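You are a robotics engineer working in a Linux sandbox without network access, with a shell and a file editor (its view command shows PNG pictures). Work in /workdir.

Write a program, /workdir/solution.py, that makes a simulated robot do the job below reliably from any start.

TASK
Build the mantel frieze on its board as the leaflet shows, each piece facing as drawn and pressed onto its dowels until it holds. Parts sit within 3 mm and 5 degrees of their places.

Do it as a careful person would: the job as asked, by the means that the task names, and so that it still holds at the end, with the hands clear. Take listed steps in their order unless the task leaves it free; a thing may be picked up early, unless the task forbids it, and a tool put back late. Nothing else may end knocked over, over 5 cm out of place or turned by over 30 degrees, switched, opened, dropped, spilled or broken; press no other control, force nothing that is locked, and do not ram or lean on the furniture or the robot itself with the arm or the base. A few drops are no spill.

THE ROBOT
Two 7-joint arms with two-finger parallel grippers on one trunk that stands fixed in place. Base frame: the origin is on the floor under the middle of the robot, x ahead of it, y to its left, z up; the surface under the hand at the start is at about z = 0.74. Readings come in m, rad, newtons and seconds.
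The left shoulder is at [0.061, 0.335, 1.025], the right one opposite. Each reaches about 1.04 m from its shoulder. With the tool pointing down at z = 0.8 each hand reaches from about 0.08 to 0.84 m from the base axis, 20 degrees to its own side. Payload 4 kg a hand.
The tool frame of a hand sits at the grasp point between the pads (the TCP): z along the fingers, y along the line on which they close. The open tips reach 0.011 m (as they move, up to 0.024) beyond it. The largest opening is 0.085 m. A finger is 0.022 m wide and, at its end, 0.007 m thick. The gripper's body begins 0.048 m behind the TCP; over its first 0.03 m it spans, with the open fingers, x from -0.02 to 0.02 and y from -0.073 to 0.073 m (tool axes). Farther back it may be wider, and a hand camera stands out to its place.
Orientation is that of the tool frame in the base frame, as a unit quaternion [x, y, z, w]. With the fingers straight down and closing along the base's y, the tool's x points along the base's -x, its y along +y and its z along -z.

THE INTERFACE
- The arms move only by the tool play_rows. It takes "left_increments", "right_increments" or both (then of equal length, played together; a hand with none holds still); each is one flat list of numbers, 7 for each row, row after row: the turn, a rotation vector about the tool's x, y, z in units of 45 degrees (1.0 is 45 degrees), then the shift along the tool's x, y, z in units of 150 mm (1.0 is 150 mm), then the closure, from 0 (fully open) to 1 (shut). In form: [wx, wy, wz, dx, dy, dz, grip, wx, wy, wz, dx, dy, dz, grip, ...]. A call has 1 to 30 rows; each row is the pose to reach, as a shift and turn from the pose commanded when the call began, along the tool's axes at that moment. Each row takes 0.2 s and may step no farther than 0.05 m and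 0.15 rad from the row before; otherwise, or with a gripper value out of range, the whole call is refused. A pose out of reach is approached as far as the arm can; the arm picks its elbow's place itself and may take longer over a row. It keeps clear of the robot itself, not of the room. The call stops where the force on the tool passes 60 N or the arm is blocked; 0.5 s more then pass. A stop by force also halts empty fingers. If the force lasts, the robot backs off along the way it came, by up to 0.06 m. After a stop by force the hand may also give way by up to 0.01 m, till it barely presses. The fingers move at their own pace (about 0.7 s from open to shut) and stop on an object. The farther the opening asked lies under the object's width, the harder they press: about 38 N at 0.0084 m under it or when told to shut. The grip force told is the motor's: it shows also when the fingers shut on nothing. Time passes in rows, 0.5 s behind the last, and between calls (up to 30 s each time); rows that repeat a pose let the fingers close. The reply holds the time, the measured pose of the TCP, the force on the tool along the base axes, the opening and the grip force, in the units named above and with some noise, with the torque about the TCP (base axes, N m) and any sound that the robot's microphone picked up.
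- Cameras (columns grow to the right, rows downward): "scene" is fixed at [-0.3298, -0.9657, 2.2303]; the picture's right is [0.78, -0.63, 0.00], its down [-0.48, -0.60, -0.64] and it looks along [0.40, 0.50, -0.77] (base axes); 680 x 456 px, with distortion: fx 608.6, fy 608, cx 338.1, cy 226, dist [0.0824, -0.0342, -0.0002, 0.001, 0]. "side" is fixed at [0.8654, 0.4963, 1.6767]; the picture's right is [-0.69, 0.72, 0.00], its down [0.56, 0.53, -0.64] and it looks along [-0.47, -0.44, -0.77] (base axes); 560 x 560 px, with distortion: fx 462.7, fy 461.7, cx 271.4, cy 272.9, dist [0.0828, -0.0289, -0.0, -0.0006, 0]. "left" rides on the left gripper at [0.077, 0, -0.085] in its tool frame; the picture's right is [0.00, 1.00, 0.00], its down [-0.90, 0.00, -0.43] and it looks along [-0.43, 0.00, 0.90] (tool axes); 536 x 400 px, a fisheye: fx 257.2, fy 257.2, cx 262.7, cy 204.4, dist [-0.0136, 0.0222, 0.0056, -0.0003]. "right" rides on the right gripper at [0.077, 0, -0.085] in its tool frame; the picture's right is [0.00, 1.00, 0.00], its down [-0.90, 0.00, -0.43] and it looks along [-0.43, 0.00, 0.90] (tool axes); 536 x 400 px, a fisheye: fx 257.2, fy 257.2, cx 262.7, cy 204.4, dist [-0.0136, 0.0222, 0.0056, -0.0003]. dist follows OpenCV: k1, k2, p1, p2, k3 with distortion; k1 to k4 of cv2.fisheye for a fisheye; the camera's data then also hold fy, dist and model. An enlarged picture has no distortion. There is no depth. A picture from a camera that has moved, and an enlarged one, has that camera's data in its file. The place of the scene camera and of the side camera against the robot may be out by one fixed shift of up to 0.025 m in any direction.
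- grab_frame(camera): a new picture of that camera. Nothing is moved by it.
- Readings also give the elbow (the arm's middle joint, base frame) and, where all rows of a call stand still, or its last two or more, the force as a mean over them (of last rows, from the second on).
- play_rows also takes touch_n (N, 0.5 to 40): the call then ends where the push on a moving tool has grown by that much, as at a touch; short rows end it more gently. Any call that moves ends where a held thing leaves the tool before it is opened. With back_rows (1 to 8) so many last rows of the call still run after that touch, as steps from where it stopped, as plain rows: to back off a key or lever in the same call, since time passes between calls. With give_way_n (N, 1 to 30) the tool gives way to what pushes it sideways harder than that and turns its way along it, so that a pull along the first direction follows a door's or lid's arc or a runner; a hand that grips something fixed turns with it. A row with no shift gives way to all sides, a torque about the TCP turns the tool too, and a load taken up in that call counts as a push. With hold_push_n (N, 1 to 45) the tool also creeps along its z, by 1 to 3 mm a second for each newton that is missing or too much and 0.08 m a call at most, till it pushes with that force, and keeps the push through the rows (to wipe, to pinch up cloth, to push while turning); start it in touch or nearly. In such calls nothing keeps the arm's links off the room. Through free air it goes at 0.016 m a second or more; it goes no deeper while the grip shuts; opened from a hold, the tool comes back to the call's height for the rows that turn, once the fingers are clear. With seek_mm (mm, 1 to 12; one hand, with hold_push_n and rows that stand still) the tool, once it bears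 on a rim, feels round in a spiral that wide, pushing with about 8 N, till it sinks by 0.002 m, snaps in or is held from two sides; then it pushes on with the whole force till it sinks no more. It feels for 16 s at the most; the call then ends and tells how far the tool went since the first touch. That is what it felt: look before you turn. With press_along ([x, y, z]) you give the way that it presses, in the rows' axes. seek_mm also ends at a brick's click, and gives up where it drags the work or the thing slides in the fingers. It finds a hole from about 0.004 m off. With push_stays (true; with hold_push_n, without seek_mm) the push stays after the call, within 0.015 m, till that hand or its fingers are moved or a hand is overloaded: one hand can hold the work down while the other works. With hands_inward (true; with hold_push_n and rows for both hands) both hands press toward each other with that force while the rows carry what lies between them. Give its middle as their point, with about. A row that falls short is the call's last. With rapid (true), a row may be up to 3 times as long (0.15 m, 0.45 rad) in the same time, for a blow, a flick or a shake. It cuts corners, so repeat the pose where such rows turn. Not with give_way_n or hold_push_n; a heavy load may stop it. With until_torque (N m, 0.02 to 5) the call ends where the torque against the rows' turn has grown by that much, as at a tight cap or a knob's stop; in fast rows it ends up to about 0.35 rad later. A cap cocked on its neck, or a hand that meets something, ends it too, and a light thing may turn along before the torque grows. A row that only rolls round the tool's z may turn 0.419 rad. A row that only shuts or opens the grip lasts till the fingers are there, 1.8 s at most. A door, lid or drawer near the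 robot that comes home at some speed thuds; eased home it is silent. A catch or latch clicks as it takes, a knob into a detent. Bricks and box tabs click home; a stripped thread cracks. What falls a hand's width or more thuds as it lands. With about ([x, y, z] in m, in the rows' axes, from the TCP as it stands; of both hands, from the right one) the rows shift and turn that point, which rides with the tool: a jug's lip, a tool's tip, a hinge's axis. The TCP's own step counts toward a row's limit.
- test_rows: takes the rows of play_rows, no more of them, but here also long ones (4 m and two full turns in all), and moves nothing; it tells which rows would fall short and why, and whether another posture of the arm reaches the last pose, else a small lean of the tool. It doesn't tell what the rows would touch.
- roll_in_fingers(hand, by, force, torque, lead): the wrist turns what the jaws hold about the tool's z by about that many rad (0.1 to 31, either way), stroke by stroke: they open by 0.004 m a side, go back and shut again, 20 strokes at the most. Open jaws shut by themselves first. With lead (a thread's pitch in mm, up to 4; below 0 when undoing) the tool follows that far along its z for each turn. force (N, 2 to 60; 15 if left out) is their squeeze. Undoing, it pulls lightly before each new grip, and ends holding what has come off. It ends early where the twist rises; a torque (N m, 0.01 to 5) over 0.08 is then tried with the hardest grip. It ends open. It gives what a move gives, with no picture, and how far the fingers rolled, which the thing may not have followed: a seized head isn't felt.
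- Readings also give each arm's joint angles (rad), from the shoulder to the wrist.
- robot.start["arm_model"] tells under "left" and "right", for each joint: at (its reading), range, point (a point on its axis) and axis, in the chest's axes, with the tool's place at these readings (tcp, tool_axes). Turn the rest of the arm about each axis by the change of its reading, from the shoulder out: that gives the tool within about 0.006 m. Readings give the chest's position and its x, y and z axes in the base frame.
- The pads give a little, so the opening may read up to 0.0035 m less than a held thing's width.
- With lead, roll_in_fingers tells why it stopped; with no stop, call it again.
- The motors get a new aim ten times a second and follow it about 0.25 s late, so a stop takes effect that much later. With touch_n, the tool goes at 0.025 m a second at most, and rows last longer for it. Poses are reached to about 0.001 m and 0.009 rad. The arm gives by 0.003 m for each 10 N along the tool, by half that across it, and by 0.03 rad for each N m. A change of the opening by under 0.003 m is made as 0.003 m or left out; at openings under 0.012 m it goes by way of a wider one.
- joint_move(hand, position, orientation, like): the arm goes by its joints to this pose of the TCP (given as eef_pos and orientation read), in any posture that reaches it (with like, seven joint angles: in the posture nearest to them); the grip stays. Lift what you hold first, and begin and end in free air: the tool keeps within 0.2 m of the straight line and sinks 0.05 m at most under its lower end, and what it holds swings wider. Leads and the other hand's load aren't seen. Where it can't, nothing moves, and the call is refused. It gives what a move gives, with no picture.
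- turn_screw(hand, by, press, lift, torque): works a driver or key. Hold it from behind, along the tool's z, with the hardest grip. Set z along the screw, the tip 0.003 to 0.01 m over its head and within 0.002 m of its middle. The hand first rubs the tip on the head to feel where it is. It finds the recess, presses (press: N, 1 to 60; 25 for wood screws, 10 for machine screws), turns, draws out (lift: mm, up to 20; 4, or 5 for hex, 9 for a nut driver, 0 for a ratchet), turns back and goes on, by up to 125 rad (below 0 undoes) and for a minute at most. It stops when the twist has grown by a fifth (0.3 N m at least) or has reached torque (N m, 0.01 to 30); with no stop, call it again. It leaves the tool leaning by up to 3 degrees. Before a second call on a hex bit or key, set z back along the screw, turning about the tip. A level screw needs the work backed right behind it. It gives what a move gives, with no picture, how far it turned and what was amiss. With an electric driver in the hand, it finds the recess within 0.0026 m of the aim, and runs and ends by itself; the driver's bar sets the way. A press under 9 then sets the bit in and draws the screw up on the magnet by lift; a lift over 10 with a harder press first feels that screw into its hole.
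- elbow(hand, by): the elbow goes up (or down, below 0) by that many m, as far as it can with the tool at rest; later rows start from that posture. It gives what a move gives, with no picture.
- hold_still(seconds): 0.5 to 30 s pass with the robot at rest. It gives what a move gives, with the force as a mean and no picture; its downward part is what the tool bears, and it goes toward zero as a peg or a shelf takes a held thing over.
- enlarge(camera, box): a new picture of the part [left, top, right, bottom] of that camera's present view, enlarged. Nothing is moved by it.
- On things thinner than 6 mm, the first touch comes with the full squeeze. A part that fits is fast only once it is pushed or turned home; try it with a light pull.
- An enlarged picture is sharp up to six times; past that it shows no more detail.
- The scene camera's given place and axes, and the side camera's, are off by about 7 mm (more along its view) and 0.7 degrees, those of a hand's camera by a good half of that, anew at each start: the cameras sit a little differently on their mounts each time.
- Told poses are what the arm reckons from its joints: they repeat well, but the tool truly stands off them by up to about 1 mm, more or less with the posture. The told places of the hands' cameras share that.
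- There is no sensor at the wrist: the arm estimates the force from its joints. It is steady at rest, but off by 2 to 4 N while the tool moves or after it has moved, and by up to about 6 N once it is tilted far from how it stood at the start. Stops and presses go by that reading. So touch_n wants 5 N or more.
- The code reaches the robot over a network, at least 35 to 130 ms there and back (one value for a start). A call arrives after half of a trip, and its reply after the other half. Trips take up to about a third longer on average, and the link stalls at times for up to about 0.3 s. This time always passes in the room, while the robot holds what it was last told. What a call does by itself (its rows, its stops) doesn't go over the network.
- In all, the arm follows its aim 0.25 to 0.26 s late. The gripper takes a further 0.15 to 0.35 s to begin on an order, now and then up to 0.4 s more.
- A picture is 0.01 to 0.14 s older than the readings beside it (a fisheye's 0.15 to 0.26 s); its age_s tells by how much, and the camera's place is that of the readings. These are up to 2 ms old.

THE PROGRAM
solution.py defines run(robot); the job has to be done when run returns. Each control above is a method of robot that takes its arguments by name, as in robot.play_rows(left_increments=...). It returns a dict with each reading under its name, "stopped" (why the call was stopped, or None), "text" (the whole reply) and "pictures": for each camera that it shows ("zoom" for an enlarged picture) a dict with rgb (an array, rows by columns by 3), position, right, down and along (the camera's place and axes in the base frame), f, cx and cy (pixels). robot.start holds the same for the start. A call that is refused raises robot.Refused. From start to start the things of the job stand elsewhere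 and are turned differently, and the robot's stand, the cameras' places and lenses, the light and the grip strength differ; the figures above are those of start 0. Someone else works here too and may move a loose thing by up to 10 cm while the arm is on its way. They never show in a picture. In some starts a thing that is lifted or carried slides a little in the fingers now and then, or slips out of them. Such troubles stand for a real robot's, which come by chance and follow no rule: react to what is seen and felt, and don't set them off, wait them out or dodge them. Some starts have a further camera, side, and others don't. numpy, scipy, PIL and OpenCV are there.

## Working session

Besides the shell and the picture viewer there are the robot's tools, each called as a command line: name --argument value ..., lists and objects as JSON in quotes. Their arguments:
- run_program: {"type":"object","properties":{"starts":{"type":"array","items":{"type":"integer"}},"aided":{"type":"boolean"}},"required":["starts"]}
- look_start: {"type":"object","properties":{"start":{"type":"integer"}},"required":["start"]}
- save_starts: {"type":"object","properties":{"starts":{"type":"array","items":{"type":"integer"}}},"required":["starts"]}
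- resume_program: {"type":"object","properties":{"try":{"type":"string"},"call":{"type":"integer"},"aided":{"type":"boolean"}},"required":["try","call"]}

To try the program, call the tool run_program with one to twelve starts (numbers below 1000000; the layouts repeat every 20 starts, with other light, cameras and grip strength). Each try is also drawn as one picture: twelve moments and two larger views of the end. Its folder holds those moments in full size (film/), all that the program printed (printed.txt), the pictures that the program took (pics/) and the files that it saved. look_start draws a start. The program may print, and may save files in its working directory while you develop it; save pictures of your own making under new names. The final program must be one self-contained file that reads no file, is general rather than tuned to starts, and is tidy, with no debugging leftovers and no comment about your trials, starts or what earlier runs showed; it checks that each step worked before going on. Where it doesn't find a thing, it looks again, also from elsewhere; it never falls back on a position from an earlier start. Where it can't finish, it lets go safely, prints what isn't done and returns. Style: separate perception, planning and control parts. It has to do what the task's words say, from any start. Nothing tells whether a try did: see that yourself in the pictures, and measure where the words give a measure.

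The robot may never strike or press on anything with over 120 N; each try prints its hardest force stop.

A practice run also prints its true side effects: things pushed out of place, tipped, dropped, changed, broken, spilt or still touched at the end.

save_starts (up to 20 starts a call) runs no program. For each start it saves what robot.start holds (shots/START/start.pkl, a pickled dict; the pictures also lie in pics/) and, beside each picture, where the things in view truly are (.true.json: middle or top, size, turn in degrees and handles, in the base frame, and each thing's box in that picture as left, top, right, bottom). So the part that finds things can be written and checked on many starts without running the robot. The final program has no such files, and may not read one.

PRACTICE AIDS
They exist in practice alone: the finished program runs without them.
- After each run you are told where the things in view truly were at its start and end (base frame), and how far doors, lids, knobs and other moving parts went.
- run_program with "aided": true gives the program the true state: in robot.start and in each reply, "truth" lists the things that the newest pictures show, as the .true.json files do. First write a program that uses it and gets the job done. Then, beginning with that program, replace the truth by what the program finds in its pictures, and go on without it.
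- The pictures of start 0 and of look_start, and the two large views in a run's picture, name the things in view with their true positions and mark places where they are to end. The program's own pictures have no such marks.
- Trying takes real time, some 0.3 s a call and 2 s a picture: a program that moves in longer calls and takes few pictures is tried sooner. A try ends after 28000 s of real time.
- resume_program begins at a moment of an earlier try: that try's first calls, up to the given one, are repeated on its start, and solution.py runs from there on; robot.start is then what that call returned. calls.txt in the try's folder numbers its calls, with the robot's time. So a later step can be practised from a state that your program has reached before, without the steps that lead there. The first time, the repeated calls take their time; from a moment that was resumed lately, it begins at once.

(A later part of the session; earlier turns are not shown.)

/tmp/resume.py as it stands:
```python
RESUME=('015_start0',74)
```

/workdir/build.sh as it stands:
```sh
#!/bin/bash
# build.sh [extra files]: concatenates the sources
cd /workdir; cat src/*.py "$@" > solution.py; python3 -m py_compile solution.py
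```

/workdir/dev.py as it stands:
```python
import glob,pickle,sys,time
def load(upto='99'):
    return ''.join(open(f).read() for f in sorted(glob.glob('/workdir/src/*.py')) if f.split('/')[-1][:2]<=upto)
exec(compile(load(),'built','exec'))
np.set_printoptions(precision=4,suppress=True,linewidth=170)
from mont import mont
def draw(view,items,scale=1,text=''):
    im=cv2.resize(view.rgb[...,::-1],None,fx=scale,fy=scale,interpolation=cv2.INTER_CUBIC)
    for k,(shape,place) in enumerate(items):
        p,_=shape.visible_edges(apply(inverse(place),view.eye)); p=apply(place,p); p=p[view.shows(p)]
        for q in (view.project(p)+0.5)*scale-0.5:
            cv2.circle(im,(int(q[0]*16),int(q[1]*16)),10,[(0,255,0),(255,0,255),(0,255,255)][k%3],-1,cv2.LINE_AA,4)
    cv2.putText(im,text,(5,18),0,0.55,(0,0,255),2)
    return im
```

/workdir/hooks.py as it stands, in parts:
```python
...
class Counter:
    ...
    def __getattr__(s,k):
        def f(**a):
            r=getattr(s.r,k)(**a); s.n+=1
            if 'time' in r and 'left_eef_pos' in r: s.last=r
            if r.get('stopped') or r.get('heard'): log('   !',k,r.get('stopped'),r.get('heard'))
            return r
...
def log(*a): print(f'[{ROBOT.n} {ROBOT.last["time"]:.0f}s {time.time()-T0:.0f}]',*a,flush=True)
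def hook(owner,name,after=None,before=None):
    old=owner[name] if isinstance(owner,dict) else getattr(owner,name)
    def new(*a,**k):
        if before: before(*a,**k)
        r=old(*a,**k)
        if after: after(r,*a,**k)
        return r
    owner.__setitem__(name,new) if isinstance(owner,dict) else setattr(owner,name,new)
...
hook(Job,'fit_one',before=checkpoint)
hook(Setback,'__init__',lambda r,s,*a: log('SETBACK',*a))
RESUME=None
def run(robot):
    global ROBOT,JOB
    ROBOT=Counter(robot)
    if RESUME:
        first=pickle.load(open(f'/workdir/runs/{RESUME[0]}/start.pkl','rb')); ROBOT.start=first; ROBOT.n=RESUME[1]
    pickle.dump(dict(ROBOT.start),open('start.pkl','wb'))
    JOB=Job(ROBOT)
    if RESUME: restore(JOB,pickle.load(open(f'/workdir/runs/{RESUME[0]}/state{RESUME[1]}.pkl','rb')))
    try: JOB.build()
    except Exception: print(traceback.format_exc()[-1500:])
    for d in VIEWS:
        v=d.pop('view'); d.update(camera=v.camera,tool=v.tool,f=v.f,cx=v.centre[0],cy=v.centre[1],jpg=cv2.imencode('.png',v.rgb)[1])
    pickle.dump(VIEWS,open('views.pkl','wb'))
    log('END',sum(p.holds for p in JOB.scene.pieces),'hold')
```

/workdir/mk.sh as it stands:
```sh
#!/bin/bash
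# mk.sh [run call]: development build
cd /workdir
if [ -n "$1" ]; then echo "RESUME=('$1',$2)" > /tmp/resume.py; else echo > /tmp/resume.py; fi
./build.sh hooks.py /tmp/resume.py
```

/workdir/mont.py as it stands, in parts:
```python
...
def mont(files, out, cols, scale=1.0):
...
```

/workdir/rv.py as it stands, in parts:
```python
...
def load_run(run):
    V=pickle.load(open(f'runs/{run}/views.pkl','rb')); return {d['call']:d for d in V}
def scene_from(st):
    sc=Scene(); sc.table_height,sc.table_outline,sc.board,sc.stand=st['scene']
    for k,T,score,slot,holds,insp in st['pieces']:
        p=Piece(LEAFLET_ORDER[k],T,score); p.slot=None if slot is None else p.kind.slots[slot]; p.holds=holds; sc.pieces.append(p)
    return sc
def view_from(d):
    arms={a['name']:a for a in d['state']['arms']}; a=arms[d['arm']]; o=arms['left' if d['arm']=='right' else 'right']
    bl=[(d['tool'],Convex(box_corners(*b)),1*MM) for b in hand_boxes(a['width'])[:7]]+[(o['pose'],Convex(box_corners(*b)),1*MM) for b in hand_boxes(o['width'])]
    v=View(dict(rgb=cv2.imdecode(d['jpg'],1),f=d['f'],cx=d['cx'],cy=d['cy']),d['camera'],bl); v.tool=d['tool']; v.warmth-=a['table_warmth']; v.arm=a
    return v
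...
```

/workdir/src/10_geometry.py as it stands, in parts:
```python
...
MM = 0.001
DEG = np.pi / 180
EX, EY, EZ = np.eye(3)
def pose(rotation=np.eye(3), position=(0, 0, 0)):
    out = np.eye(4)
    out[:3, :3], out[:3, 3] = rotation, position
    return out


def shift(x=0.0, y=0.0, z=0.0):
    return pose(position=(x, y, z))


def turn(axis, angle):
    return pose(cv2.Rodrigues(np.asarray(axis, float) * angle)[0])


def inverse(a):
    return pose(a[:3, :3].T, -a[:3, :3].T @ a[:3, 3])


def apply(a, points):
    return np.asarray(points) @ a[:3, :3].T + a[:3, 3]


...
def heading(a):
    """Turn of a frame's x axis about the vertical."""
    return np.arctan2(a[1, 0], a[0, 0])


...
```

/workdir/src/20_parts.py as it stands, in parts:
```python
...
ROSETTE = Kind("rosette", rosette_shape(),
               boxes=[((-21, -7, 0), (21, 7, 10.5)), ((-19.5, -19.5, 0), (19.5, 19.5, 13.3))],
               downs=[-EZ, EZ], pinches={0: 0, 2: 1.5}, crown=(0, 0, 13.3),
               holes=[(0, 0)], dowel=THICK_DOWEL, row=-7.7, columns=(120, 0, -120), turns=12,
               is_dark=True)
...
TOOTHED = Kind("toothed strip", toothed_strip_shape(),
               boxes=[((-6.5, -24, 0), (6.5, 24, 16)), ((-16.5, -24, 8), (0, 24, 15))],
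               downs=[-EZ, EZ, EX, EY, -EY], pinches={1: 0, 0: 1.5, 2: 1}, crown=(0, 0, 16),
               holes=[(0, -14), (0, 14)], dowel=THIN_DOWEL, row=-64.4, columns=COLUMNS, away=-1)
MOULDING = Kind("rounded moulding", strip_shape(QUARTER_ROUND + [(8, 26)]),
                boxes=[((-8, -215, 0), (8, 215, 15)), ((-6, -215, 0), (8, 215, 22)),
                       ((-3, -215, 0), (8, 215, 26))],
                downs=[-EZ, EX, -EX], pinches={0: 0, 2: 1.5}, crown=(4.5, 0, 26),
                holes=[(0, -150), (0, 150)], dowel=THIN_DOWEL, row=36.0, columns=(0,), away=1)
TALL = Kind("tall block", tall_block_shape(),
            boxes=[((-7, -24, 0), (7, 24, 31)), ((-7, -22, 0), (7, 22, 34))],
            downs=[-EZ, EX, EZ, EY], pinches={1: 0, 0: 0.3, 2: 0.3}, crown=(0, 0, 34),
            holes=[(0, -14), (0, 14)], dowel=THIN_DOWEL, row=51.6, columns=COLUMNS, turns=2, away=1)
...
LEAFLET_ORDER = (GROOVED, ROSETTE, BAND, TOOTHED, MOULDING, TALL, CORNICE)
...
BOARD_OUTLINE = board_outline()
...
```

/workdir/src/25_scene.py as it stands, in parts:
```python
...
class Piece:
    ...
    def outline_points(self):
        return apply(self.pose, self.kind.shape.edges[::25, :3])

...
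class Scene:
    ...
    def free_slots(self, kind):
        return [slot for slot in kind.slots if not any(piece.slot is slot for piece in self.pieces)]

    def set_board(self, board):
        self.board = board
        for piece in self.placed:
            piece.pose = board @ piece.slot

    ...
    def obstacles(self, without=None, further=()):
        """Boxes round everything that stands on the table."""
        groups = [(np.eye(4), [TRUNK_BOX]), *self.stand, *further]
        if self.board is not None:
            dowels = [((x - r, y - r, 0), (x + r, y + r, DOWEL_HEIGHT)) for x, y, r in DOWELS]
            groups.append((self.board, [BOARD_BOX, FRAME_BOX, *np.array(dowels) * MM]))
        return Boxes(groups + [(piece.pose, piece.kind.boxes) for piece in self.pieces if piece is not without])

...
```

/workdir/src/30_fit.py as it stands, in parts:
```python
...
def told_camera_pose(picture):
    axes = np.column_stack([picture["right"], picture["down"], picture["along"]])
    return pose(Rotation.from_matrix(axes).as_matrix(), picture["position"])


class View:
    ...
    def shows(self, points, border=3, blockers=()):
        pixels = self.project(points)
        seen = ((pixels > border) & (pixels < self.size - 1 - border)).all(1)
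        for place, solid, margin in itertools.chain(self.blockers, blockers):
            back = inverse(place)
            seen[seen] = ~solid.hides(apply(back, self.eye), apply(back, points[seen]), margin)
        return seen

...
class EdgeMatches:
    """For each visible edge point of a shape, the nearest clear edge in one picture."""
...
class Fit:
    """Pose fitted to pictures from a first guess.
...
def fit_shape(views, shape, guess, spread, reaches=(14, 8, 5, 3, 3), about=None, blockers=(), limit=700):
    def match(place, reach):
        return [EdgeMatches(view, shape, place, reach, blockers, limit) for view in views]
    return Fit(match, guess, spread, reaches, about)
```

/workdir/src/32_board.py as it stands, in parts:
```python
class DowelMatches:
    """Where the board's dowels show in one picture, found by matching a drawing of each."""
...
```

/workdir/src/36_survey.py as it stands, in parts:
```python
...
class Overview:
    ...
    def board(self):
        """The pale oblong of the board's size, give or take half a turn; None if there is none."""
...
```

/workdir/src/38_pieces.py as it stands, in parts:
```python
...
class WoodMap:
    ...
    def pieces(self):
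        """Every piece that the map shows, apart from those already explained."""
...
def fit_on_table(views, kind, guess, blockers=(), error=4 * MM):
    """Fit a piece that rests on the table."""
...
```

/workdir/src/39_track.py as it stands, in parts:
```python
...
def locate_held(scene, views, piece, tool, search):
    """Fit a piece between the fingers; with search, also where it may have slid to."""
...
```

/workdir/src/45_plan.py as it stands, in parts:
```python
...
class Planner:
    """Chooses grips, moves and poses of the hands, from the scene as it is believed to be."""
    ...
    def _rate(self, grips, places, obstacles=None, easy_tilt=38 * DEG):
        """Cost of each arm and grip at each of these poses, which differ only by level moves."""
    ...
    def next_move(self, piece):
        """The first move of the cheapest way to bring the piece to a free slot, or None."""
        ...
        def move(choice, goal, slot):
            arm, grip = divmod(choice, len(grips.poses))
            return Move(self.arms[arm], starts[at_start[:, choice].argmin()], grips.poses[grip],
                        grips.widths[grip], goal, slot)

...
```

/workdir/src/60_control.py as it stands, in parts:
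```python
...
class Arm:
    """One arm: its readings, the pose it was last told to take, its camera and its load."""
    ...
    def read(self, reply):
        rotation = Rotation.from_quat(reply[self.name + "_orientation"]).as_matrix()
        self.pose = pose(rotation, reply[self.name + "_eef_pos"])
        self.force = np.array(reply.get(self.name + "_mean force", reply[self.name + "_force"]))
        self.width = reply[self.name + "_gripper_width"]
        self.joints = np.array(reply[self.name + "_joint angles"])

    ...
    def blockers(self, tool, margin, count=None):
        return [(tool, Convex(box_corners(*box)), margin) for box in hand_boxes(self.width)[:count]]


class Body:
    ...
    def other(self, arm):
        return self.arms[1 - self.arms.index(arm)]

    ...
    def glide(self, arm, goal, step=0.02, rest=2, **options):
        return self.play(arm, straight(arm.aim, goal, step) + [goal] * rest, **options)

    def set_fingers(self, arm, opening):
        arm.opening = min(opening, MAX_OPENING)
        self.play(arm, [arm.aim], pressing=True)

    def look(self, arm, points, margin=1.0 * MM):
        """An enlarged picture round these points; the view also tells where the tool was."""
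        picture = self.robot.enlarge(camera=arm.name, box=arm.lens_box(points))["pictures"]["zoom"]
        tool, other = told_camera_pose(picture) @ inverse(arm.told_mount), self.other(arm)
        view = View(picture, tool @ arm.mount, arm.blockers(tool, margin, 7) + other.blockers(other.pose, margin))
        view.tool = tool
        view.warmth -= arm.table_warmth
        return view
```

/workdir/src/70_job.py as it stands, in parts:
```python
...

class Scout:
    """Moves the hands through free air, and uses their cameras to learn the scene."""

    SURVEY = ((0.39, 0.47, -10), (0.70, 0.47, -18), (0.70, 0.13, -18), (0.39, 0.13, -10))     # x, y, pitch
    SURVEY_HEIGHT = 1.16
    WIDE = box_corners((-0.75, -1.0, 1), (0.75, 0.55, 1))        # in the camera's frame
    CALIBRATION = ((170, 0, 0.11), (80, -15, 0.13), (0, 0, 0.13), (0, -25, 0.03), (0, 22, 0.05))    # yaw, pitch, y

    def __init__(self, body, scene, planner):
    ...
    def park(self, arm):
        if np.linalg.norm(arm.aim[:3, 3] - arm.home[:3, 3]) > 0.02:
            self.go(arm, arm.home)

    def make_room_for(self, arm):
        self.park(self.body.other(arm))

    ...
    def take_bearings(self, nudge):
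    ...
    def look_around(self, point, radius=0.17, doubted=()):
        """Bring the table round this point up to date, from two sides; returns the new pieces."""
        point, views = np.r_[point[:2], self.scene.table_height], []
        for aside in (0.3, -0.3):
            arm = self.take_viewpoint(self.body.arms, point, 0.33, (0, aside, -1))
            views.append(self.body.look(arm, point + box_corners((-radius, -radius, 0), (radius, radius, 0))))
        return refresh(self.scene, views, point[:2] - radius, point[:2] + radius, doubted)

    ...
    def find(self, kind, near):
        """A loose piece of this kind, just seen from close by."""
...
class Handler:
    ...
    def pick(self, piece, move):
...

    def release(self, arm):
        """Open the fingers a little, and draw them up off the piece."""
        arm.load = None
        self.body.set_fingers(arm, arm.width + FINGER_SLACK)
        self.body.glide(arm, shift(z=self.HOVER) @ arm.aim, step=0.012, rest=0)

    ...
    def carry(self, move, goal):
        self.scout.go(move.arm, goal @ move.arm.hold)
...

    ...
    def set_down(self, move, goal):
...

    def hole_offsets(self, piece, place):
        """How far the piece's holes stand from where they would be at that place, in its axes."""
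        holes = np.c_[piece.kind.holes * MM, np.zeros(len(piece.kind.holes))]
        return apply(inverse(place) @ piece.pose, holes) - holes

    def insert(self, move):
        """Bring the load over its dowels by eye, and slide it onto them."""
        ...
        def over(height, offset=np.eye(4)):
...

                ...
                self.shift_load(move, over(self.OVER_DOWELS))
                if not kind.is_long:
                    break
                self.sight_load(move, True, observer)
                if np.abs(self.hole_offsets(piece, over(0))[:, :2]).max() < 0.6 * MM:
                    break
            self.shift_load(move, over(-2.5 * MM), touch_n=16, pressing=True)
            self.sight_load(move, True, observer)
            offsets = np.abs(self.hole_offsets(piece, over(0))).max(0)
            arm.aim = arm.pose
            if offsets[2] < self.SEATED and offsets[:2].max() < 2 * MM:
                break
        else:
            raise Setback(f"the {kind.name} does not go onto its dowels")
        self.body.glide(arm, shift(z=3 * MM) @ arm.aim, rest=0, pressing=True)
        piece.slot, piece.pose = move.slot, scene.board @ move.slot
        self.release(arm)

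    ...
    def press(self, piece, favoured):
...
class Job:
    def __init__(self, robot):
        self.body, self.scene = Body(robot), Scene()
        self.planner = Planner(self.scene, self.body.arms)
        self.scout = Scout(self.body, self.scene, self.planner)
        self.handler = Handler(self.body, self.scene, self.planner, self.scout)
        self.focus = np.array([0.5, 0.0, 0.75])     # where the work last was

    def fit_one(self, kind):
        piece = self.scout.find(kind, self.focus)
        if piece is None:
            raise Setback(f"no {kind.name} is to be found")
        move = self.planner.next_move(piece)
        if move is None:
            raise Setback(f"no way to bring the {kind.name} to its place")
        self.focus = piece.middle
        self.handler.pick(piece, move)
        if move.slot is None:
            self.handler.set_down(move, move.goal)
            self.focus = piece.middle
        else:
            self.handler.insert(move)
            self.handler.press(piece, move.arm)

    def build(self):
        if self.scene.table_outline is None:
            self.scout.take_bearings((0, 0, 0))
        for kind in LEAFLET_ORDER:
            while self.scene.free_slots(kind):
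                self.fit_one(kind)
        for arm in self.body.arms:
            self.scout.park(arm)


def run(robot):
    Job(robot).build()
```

```bash
cd /workdir; python3 - <<'E'
s=open('src/60_control.py').read()
s=s.replace("""        tool, other = told_camera_pose(picture) @ inverse(arm.told_mount), self.other(arm)
""","""        tool, other = told_camera_pose(picture) @ inverse(arm.told_mount), self.other(arm)
        tool[:3, 3] = arm.pose[:3, 3]       # the picture has the finer attitude, the arm the truer position
""")
open('src/60_control.py','w').write(s)
s=open('src/70_job.py').read()
s=s.replace("""            offsets = np.abs(self.hole_offsets(piece, over(0))).max(0)
            arm.aim = arm.pose
""","""            offsets = np.abs(self.hole_offsets(piece, over(0))).max(0)
            self.ease_off(arm)
""")
s=s.replace("""        self.body.glide(arm, shift(z=3 * MM) @ arm.aim, rest=0, pressing=True)
""","")
s=s.replace("""    def release(self, arm):
""","""    def ease_off(self, arm):
        \"\"\"Take back the part of a downward move that only loaded the arm.\"\"\"
        overtravel = arm.pose[2, 3] - arm.aim[2, 3]
        if overtravel > 1.5 * MM:
            self.body.glide(arm, shift(z=overtravel - 0.5 * MM) @ arm.aim, rest=0)

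    def release(self, arm):
""")
s=s.replace("""    def hole_offsets(self""","""    def put_back(self, move):
        \"\"\"Return the load to where it came from, feeling for the table.\"\"\"
        arm = move.arm
        self.carry(move, shift(z=self.HOVER) @ move.start)
        self.body.glide(arm, shift(z=-self.HOVER - 2 * MM) @ arm.aim, step=0.005, touch_n=7)
        arm.load.pose = move.start
        self.release(arm)

    def hole_offsets(self""")
old=s[s.index("    def fit_one(self"):s.index("def run(robot)")]
new='''    def fit_one(self, kind):
        piece = self.scout.find(kind, self.focus)
        if piece is None:
            raise GiveUp(f"no {kind.name} is to be found")
        self.focus = piece.middle
        self.move = move = self.planner.next_move(piece)
        if move is None:
            raise GiveUp(f"there is no way to bring the {kind.name} to its place")
        self.handler.pick(piece, move)
        if move.slot is None:
            self.handler.set_down(move, move.goal)
            self.focus = piece.middle
        else:
            self.handler.insert(move)
            self.handler.press(piece, move.arm)

    def recover(self):
        """After a setback: empty the hands, and look at what may have changed."""
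        for arm in self.body.arms:
            if arm.load:
                piece = arm.load
                self.body.set_fingers(arm, 0.0)
                if arm.width > 6 * MM:
                    self.scout.make_room_for(arm)
                    self.handler.put_back(self.move)
                else:
                    self.focus, arm.load = apply(arm.pose @ inverse(arm.hold), piece.kind.middle), None
                    self.scene.pieces.remove(piece)
            elif arm.opening == 0 and arm.width > 3 * MM:
                self.handler.release(arm)
        self.scout.look_around(self.focus)

    def build(self):
        if self.scene.table_outline is None:
            self.scout.take_bearings((0, 0, 0))
        setbacks, troubled = 0, False
        for kind in LEAFLET_ORDER:
            while self.scene.free_slots(kind):
                try:
                    if troubled:
                        self.recover()
                    troubled = False
                    self.fit_one(kind)
                except Setback as setback:
                    setbacks, troubled = setbacks + 1, True
                    if setbacks > 6:
                        raise GiveUp(str(setback))
        for arm in self.body.arms:
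            self.scout.park(arm)


'''
s=s.replace(old,new)
s=s.replace('''class Scout:''','''class GiveUp(Exception):
    """The job cannot be finished."""


class Scout:''')
s=s.replace("""        self.focus = np.array([0.5, 0.0, 0.75])     # where the work last was
""","""        self.focus = np.array([0.5, 0.0, 0.75])     # where the work last was
        self.move = None
""")
open('src/70_job.py','w').write(s)
s=open('hooks.py').read()
s=s.replace("log('   !',k,r.get('stopped'),r.get('heard'))","log('   !',str(r.get('stopped')).replace('the force on the tool changed by as much as was asked; the commanded pose now lies on the row\\'s line, as far along as the tool got','touch'),r.get('heard'))\n            if k=='enlarge' and s.n<12: log([x for x in r])")
s=s.replace("    log('END',sum(p.holds for p in JOB.scene.pieces),'hold')","""    print('.'*1200)
    log('END',sum(p.holds for p in JOB.scene.pieces),'hold;',SETBACKS)""")
s=s.replace("hook(Setback,'__init__',lambda r,s,*a: log('SETBACK',*a))","SETBACKS=[]\nhook(Setback,'__init__',lambda r,s,*a: (log('SETBACK',*a),SETBACKS.append((ROBOT.n,*a))))\nhook(GiveUp,'__init__',lambda r,s,*a: (log('GIVEUP',*a),SETBACKS.append((ROBOT.n,'GIVEUP',*a))))")
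s=s.replace("    except Exception: print(traceback.format_exc()[-1500:])","    except GiveUp: pass\n    except Exception as e: print(traceback.format_exc()[-2500:]); SETBACKS.append(('CRASH',repr(e)))")
s=s.replace("print('.'*1200)","print(' '*3000)")
open('hooks.py','w').write(s)
E
./mk.sh
```

```text
(no output)
```

run_program --starts '[0,1]'

```text
start 0: the program ran to its end; ended at 784 s after 437 calls; force stops 0; side effects: none; picture: runs/017_start0/film.png
truly, at the start (base frame, m): grooved block middle [0.431, 0.452, 0.748], turned 136.0 degrees; grooved block middle [0.504, 0.3, 0.748], turned -140.0 degrees; grooved block middle [0.604, 0.337, 0.748], turned 129.0 degrees; grooved block middle [0.641, 0.247, 0.748], turned 71.0 degrees; round rosette middle [0.4, 0.275, 0.747], turned -64.0 degrees; round rosette middle [0.327, 0.229, 0.747], turned 8.0 degrees; round rosette middle [0.354, 0.353, 0.747], turned -95.0 degrees; dark flat band middle [0.314, -0.102, 0.751], turned -86.0 degrees; toothed strip middle [0.403, -0.549, 0.748], turned -167.0 degrees; toothed strip middle [0.606, -0.428, 0.748], turned 157.0 degrees; toothed strip middle [0.514, -0.381, 0.748], turned 69.0 degrees; toothed strip middle [0.509, -0.468, 0.748], turned 102.0 degrees; rounded moulding middle [0.364, -0.044, 0.753], turned -89.0 degrees; tall block middle [0.71, -0.381, 0.747], turned 68.0 degrees; tall block middle [0.415, -0.344, 0.747], turned 162.0 degrees; tall block middle [0.403, -0.448, 0.747], turned -140.0 degrees
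truly, at the end (base frame, m): grooved block middle [0.552, -0.231, 0.767], turned -90.0 degrees; grooved block middle [0.552, -0.111, 0.767], turned -90.0 degrees; grooved block middle [0.552, 0.009, 0.767], turned -90.0 degrees; grooved block middle [0.552, 0.129, 0.767], turned -90.0 degrees; round rosette middle [0.552, -0.051, 0.765], turned -62.0 degrees; round rosette middle [0.552, -0.171, 0.765], turned 36.0 degrees; round rosette middle [0.552, 0.069, 0.765], turned -157.0 degrees; dark flat band middle [0.509, -0.05, 0.769], turned 90.0 degrees; toothed strip middle [0.49, -0.231, 0.766], turned -90.0 degrees; toothed strip middle [0.49, -0.11, 0.766], turned -90.0 degrees; toothed strip middle [0.49, 0.13, 0.766], turned -91.0 degrees; toothed strip middle [0.49, 0.009, 0.766], turned -90.0 degrees; rounded moulding middle [0.364, -0.044, 0.753], turned -89.0 degrees; tall block middle [0.71, -0.381, 0.747], turned 68.0 degrees; tall block middle [0.415, -0.344, 0.747], turned 162.0 degrees; tall block middle [0.403, -0.448, 0.747], turned -140.0 degrees
                                                                                                                                                                                                                                                                                                                                                                                                                                                                                                                                                                                                                                                                                                                                                                                                                                                                                                                                                                                                                                                                                                                                                                                                                                                                                                                                                                 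                                                                                                                                                                                                                                                                                                                                                                                                                                                                                                                                                                                                                                                                                                                                                                                                                                                                                                                                                                                                                                                                                                                      
[437 784s 455] END 12 hold; [(437, 'GIVEUP', 'there is no way to bring the rounded moulding to its place')]

start 1: the program ran to its end; ended at 219 s after 104 calls; force stops 0; side effects: none; picture: runs/017_start1/film.png
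truly, at the start (base frame, m): grooved block middle [0.501, 0.645, 0.748], turned -91.0 degrees; grooved block middle [0.55, 0.392, 0.748], turned -90.0 degrees; grooved block middle [0.738, 0.544, 0.748], turned 102.0 degrees; grooved block middle [0.745, 0.384, 0.748], turned -132.0 degrees; round rosette middle [0.409, 0.365, 0.747], turned 1.0 degrees; round rosette middle [0.654, 0.441, 0.747], turned -125.0 degrees; round rosette middle [0.6, 0.576, 0.747], turned 9.0 degrees; dark flat band middle [0.36, 0.075, 0.751], turned -89.0 degrees; toothed strip middle [0.581, -0.319, 0.748], turned 64.0 degrees; toothed strip middle [0.7, -0.191, 0.748], turned -123.0 degrees; toothed strip middle [0.427, -0.397, 0.748], turned -28.0 degrees; toothed strip middle [0.631, -0.171, 0.748], turned 6.0 degrees; rounded moulding middle [0.408, 0.08, 0.753], turned -91.0 degrees; tall block middle [0.574, -0.157, 0.747], turned -105.0 degrees; tall block middle [0.511, -0.21, 0.747], turned 176.0 degrees; tall block middle [0.503, -0.365, 0.747], turned 48.0 degrees
truly, at the end (base frame, m): grooved block middle [0.501, 0.645, 0.748], turned -91.0 degrees; grooved block middle [0.584, 0.341, 0.757], turned -90.0 degrees; grooved block middle [0.738, 0.544, 0.748], turned 102.0 degrees; grooved block middle [0.745, 0.384, 0.748], turned -132.0 degrees; round rosette middle [0.409, 0.365, 0.747], turned 1.0 degrees; round rosette middle [0.654, 0.441, 0.747], turned -125.0 degrees; round rosette middle [0.6, 0.576, 0.747], turned 9.0 degrees; dark flat band middle [0.36, 0.075, 0.751], turned -89.0 degrees; toothed strip middle [0.581, -0.319, 0.748], turned 64.0 degrees; toothed strip middle [0.7, -0.191, 0.748], turned -123.0 degrees; toothed strip middle [0.427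, -0.397, 0.748], turned -28.0 degrees; toothed strip middle [0.631, -0.171, 0.748], turned 6.0 degrees; rounded moulding middle [0.408, 0.08, 0.753], turned -91.0 degrees; tall block middle [0.574, -0.157, 0.747], turned -105.0 degrees; tall block middle [0.511, -0.21, 0.747], turned 176.0 degrees; tall block middle [0.503, -0.365, 0.747], turned 48.0 degrees
                                                                                                                                                                                                                                                                                                                                                                                                                                                                                                                                                                                                                                                                                                                                                                                                                                                                                                                                                                                                                                                                                                                                                                                                                                                                                                                                                                                                                                                                                                                                                                                                                                                                                                                                                                                                                                                                                                                                                                                                                                                                                                                     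                                              
[104 219s 122] END 0 hold; [(54, 'the left hand did not get to its pose'), (64, 'the grooved block is not where it was'), (72, 'the grooved block is not where it was'), (80, 'the grooved block is not where it was'), (88, 'the grooved block is not where it was'), (96, 'the grooved block is not where it was'), (104, 'the grooved block is not where it was'), (104, 'GIVEUP', 'the grooved block is not where it was')]
```

```bash
cd /workdir; cut -c1-200 runs/017_start1/printed.txt | head -30; grep -A12 "toothed strip" runs/017_start0/printed.txt | tail -22 | cut -c1-200; python3 rv.py 017_start1 "[57,59,61,64]" 1
```

```text
[5 17s 6] ['stopped', 'text', '1.20 times; it has an f, cx and cy of its own', 'pictures']
[7 21s 7] ['stopped', 'text', '1.20 times; it has an f, cx and cy of its own', 'pictures']
[9 25s 9] ['stopped', 'text', '1.20 times; it has an f, cx and cy of its own', 'pictures']
[11 28s 10] ['stopped', 'text', '1.20 times; it has an f, cx and cy of its own', 'pictures']
[31 73s 30] mount -0.4 -0.8 3.8 0.3 -0.2 0.2 board 609.9 99.4 758.2 0.0 -0.1 -0.0 rms 0.53 [17, 17, 16, 23, 21]
[44 106s 44] mount 0.6 -1.5 2.1 -0.3 0.1 0.3 board 609.2 100.3 757.7 0.0 -0.1 -0.0 rms 0.45 [17, 17, 16, 23, 20]
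[44 106s 58] refresh [4, 3, 1, 4, 1, 4, 1] corn0(0.466,0.101,-2) 1.01, roun0(0.410,0.080,179) 0.46, dark0(0.359,0.071,-178) 0.47, groo0(0.501,0.646,-1) 0.49, groo0(0.738,0.545,-168) 0.55, groo0(0.550,
[44 106s 58] == checkpoint grooved block
[46 124s 64] refresh [4, 3, 1, 4, 1, 4, 1] groo0(0.550,0.393,-0) 0.56
[46 124s 64] MOVE grooved block left w48 tilt 0/0 to [0.602 0.28  0.758] slot
[49 132s 68] track True 0.68 -0.3 0.0 0.0 0.0 0.1 -0.0
[53 138s 70]   picked w47.9 [-0.9  0.8 -0.1]
[54 140s 71]    ! stopped in row 7 (left hand): the held thing left the tool; the commanded pose is now the measured one None
[54 140s 71] SETBACK the left hand did not get to its pose
[59 147s 76] refresh [4, 3, 1, 4, 1, 4, 1] groo0(0.585,0.341,0) 0.23
[59 147s 76] == checkpoint grooved block
[61 150s 79] refresh [4, 3, 1, 4, 1, 4, 1] groo0(0.584,0.338,-0) 0.12
[61 150s 79] MOVE grooved block left w70 tilt 10/10 to [0.602 0.28  0.758] slot
[64 157s 82] track False 0.23 0.4 -0.6 1.2 -0.0 0.0 0.4
[64 157s 82] SETBACK the grooved block is not where it was
[68 163s 86] refresh [4, 3, 1, 4, 1, 4, 1] 
[68 163s 86] == checkpoint grooved block
[70 167s 88] refresh [4, 3, 1, 4, 1, 4, 1] groo0(0.585,0.338,-0) 0.10
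[70 167s 88] MOVE grooved block left w70 tilt 10/10 to [0.602 0.28  0.758] slot
[72 170s 90] track False 0.23 -0.2 -0.8 1.1 -0.0 -0.0 0.7
[72 170s 90] SETBACK the grooved block is not where it was
[76 176s 93] refresh [4, 3, 1, 4, 1, 4, 1] 
[76 176s 93] == checkpoint grooved block
[78 179s 96] refresh [4, 3, 1, 4, 1, 4, 1] groo0(0.585,0.338,-0) 0.09
[78 179s 96] MOVE grooved block left w70 tilt 10/10 to [0.602 0.28  0.758] slot
[379 682s 394]   picked w48.0 [-0.6  0.5 -0.9]
[382 688s 399]   held 0.70 slide 0.5 -0.1 0.3 -0.5 0.7 -0.1 | at -4.2 0.5 35.2 0.3 0.8 -0.0 |  B 0.0 -0.6 1.1 -0.0 0.2 0.1
[385 691s 402]   held 0.73 slide -0.1 -0.1 0.1 -0.0 0.3 0.0 | at -3.1 -0.1 11.2 -0.3 0.6 -0.0 |  B -0.1 -0.7 1.7 0.0 0.1 0.1
[388 694s 405]   held 0.77 slide -0.1 -0.0 0.1 -0.1 0.0 0.1 | at 0.9 0.4 0.2 0.1 0.2 0.0 |  B -0.3 -0.6 1.4 0.0 0.2 0.1
[389 695s 406]   release  783.7:-1,3,6
[398 708s 413]    ! None snap
[399 709s 414]   push True right tilt 8 z0 801.4  800.2:-2,3,2 799.9:-4,1,12 798.5:-4,-1,21
[399 709s 414] == checkpoint toothed strip
[403 722s 421] refresh [0, 0, 0, 1, 1, 4, 1] toot0(0.402,-0.549,-78) 0.21
[403 722s 422] MOVE toothed strip right w48 tilt 0/0 to [ 0.493 -0.231  0.76 ] slot
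[407 735s 427] track True 0.78 0.6 -0.1 0.1 -0.0 0.0 0.1
[411 741s 430]   picked w48.0 [-0.3  1.6 -0.5]
[413 745s 435]   held 0.80 slide 0.2 -0.0 0.2 -0.2 0.3 -0.2 | at -3.1 -0.6 36.2 -0.2 0.6 -0.0 |  B 0.1 -0.6 0.7 0.2 0.0 0.0
[416 748s 437]   held 0.69 slide 0.1 -0.0 -0.2 -0.0 -0.1 -0.0 | at -2.0 -0.0 10.8 0.1 -0.3 -0.1 |  B 0.2 -0.5 1.0 -0.0 0.1 0.0
[419 751s 439]   held 0.68 slide -0.1 -0.1 0.1 -0.0 -0.3 0.1 | at 0.8 0.1 0.4 0.2 -0.1 0.3 |  B -0.2 -0.2 1.1 -0.0 0.2 0.1
[420 752s 440]   release  783.4:-2,1,8
[429 764s 444]    ! None snap
[430 765s 445]   push True right tilt 8 z0 801.2  800.1:-3,-0,5 799.8:-5,-1,14 798.7:-7,-2,23
[430 765s 445] == checkpoint rounded moulding
[437 784s 454] refresh [0, 0, 0, 0, 1, 4, 1] roun0(0.364,-0.043,-179) 0.49
[437 784s 454] GIVEUP there is no way to bring the rounded moulding to its place
                                                                                                                                                                                                        
```

View /workdir/v/a.png

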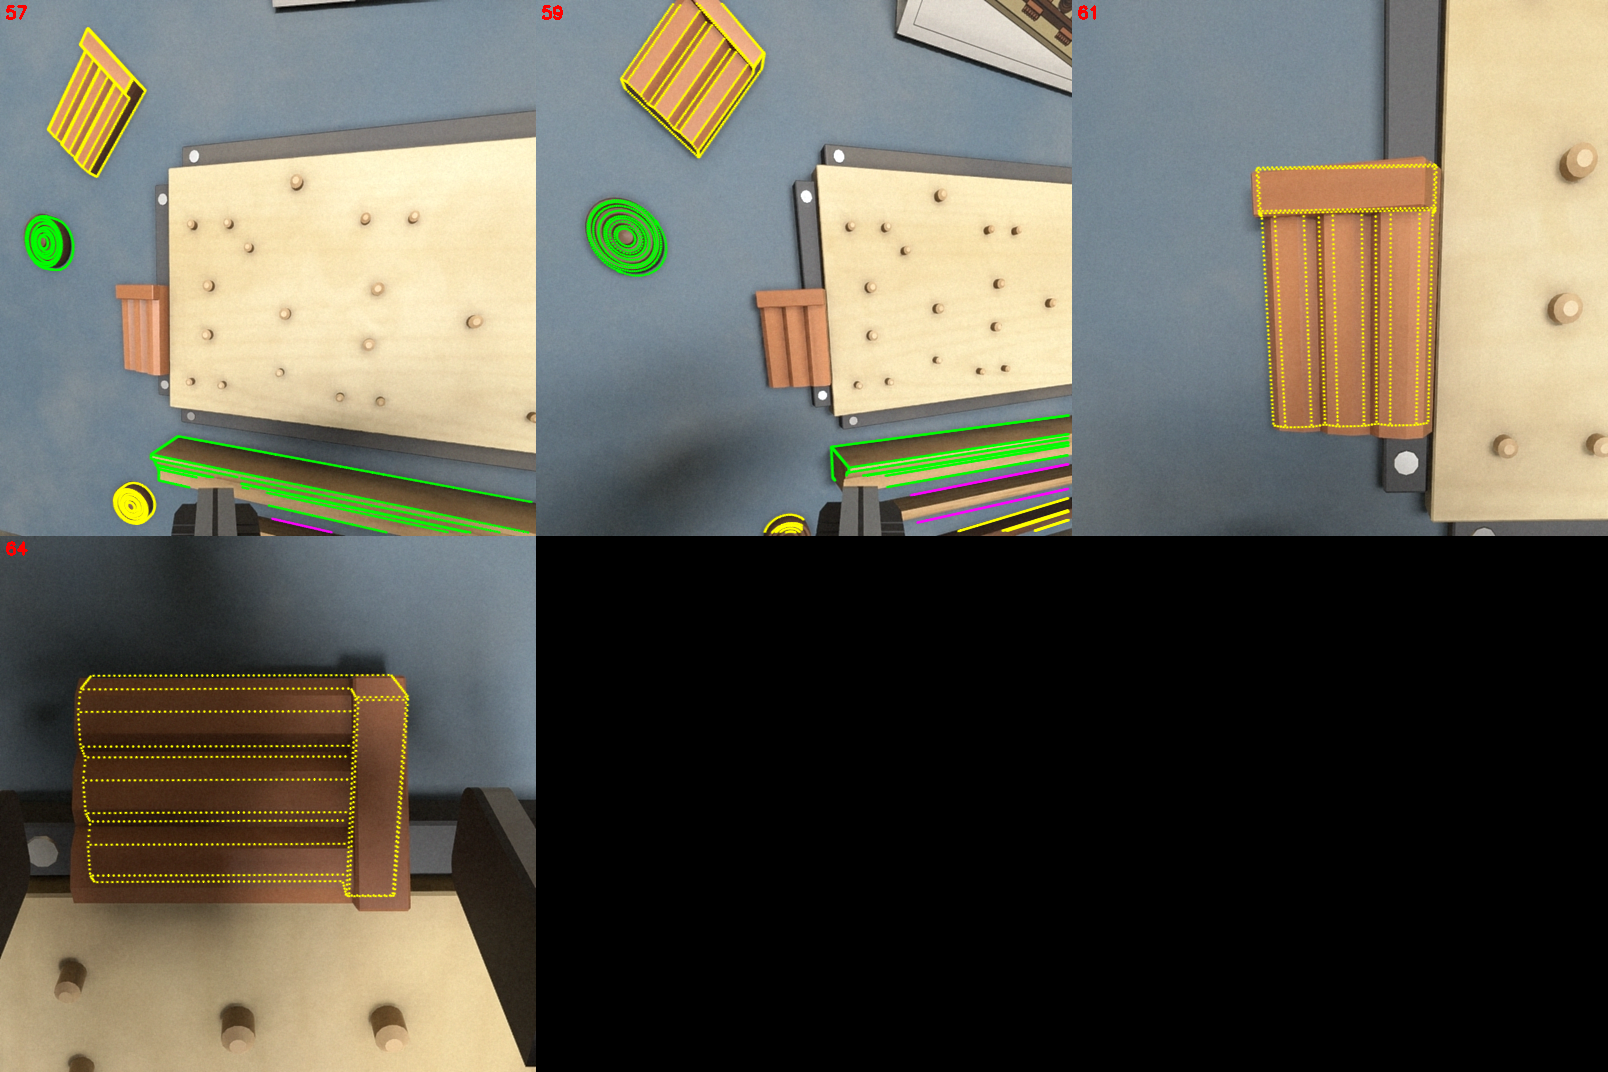

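```bash
cd /workdir; cat > t6.py <<'E'
from rv import *
R=load_run('017_start0'); print([c for c in R if c>425])
cs=[c for c in R if c>430]; V=[view_from(R[c]) for c in cs]; sc=scene_from(R[cs[-1]]['state'])
p=[p for p in sc.loose if p.kind is MOULDING][0]; ims=[]
for a in (0,np.pi):
    g=p.pose@turn(EZ,a)
    for vs in (V,V[:1],V[1:]):
        f=fit_on_table(vs,MOULDING,g); print(heading(f.pose)/DEG,f.pose[:3,3],f.support,f.evidence)
    f=fit_on_table(V,MOULDING,g)
    ims+=[draw(v,[(MOULDING.shape,f.pose)],1.5) for v in V]
mont(ims,'v/a.png',2,1)
arms=[Arm(n,pickle.load(open('runs/017_start0/start.pkl','rb'))) for n in('left','right')]
pl=Planner(sc,arms); print(sc.board,sc.table_height,p.pose); print(pl.next_move(p))
ob=sc.obstacles(without=p); g=pl.grips[MOULDING]
print(np.isfinite(pl._rate(g,[p.pose],ob)).sum(),np.isfinite(pl._rate(g,[sc.board@MOULDING.slots[0]],ob)).sum())
E
python3 t6.py
```

```text
[432, 437]
-179.29052142972404 [ 0.3642 -0.0424  0.7381] 0.8063719941657631 0.5874116561286525
-179.3144754132439 [ 0.3644 -0.0447  0.7389] 0.7645103298450563 0.5316705960270631
-179.25877705473667 [ 0.3641 -0.0424  0.7383] 0.8633173865484864 0.660084595405838
0.6847588632238765 [ 0.3638 -0.0426  0.738 ] 0.8104560869705538 0.5912417183609853
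0.6764698176924493 [ 0.3642 -0.0436  0.7388] 0.7609150756722071 0.5284003528314395
0.7242405699340343 [ 0.3637 -0.0424  0.7382] 0.9099817183412858 0.7051623399176821
[[ 1.      0.001   0.0041  0.5581]
 [-0.001   1.      0.001  -0.051 ]
 [-0.0041 -0.001   1.      0.7592]
 [ 0.      0.      0.      1.    ]] 0.7400060305480678 [[-0.9999  0.0133  0.0045  0.3643]
 [-0.0133 -0.9999  0.0004 -0.0437]
 [ 0.0046  0.0003  1.      0.7392]
 [ 0.      0.      0.      1.    ]]
None
0 44
```

View /workdir/v/a.png

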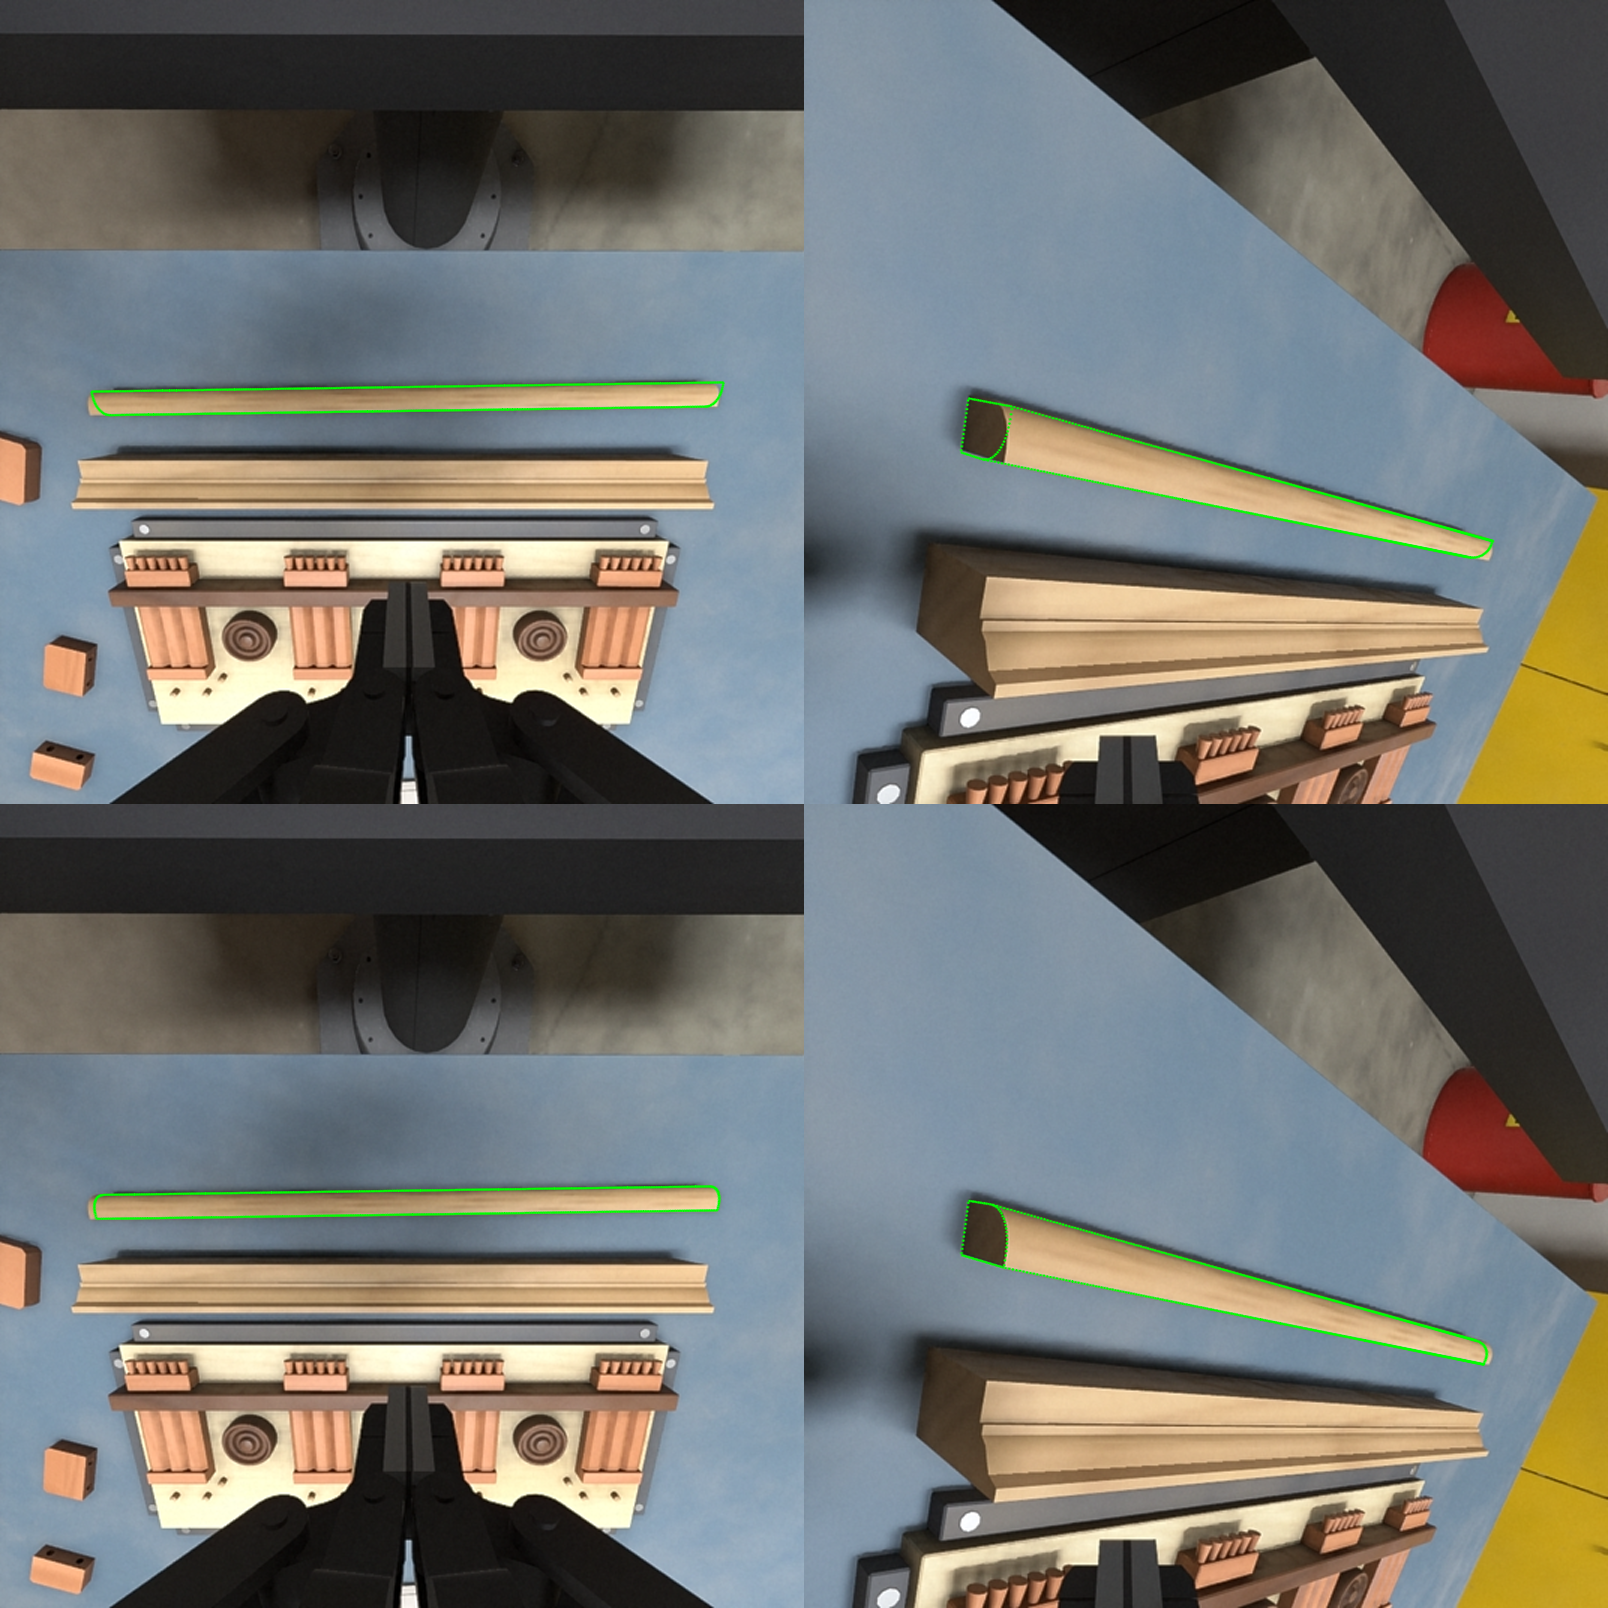

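```bash
cd /workdir; cat > t7.py <<'E'
from rv import *
R=load_run(sys.argv[1]); ims=[]
for c,d in R.items():
    li=d['load'][0 if d['arm']=='left' else 1]
    if li is None: continue
    sc=scene_from(d['state']); p=sc.pieces[li]; v=view_from(d); B=v.arm['board']
    if abs((inverse(B)@p.pose)[2,3])>0.005: continue
    sc.set_board(B); about=[q for q in sc.pieces if v.shows(q.outline_points(),-40).any()]; bl=sc.blockers(about,1*MM)
    def rel(f): return ' '.join(f'{x*1e3:.1f}' for x in apply(f.pose@inverse(B),p.middle)-p.middle)
    sp=np.repeat([1.2*MM,.003],3); ab=shift(*p.middle)
    f=Fit(lambda pl,r:[DowelMatches(v,pl,.25*r,bl)],B,sp,(10,5,3),ab); o=f'{c} {p.kind.name[:4]} {d["arm"][0]} h{heading(v.tool)/DEG:.0f} dow{len(f.matches[0].points)//2} {rel(f)}'
    f=Fit(lambda pl,r:[EdgeMatches(v,BOARD_OUTLINE,pl,r,bl)],B,sp,(10,5,3),ab); o+=f' |out {rel(f)}'
    for q in about:
        if q.slot is None: continue
        f=fit_shape([v],q.kind.shape,q.pose,sp,(10,5,3),shift(*q.middle),sc.blockers([x for x in about if x is not q]))
        if len(f.matches[0].points)>60: o+=f' |{q.kind.name[:4]} {f.support:.1f} '+' '.join(f'{x*1e3:.1f}' for x in apply(f.pose,q.kind.middle)-q.middle)
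    f=locate_held(sc,[v],p,v.tool,False); dd=inverse(B)@f.pose; s=min(p.kind.slots,key=lambda s:abs(s[1,3]-dd[1,3]))
    print(o,'|| held',(dd[:3,3]-s[:3,3]).round(4)*1e3)
    if p.kind in(TOOTHED,TALL,ROSETTE): ims.append(draw(v,[(q.kind.shape,q.pose) for q in about]+[(BOARD_OUTLINE,B)],1,str(c)))
mont(ims[1:7],'v/a.png',3,1)
E
python3 t7.py 017_start0
```

```text
68 groo l h180 dow0 -0.0 0.0 0.0 |out 0.0 0.4 0.1 || held [0.2 0.4 1.9]
97 groo l h180 dow0 -0.0 0.0 0.0 |out -0.0 0.0 0.0 || held [ 0.3 -0.   0.6]
120 groo l h-180 dow0 -0.0 -0.0 0.0 |out -0.0 -0.0 0.0 || held [ 0.5 -0.   1.5]
152 groo l h180 dow0 -0.0 -0.0 0.0 |out 0.1 0.2 0.1 || held [ 0.8 -0.3  1.4]
182 rose l h-90 dow0 -0.0 0.0 0.0 |out -0.0 0.0 0.0 |groo 0.8 -0.1 -0.6 0.7 |groo 0.7 0.6 -0.4 0.6 || held [ 0.8 -0.6  2.2]
210 rose l h90 dow0 -0.0 0.0 0.0 |out -0.0 0.0 0.0 |groo 0.8 0.8 -0.6 0.3 |groo 0.8 0.0 -0.2 0.5 || held [ 1.  -0.5  2.2]
241 rose r h120 dow3 0.9 -1.2 -0.9 |out 0.0 0.0 0.0 |groo 0.9 0.7 -0.5 0.5 |groo 0.8 0.4 0.0 1.0 || held [ 0.9 -0.2  2.3]
284 dark l h90 dow2 0.8 -0.6 0.0 |out 0.8 -0.0 -0.4 |groo 0.8 0.8 -0.6 0.5 |rose 0.8 0.9 -0.6 0.8 |rose 0.9 0.8 -0.5 0.9 || held [ 1.  -1.1  2.1]
324 toot r h179 dow0 0.0 -0.0 0.0 |out 0.0 -0.7 -0.2 |groo 0.8 -0.0 -0.6 0.6 |dark 1.0 0.3 -0.0 0.7 || held [ 0.5 -0.4  1.5]
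356 toot r h180 dow0 0.0 -0.0 0.0 |out 0.2 -0.0 0.1 |groo 0.8 -0.0 -0.5 0.7 |dark 0.9 0.1 0.0 1.0 || held [ 0.5 -0.3  1.8]
388 toot r h180 dow0 0.0 0.0 0.0 |out 0.2 -0.0 0.1 |groo 0.7 -0.0 -0.6 0.6 |dark 0.9 0.3 0.0 0.8 || held [ 0.7 -0.3  1.8]
419 toot r h-180 dow0 0.0 0.0 0.0 |out 0.1 -0.0 0.1 |groo 0.7 0.0 -0.1 0.5 |dark 1.0 0.3 -0.0 0.5 || held [ 0.6 -0.1  1.5]
```

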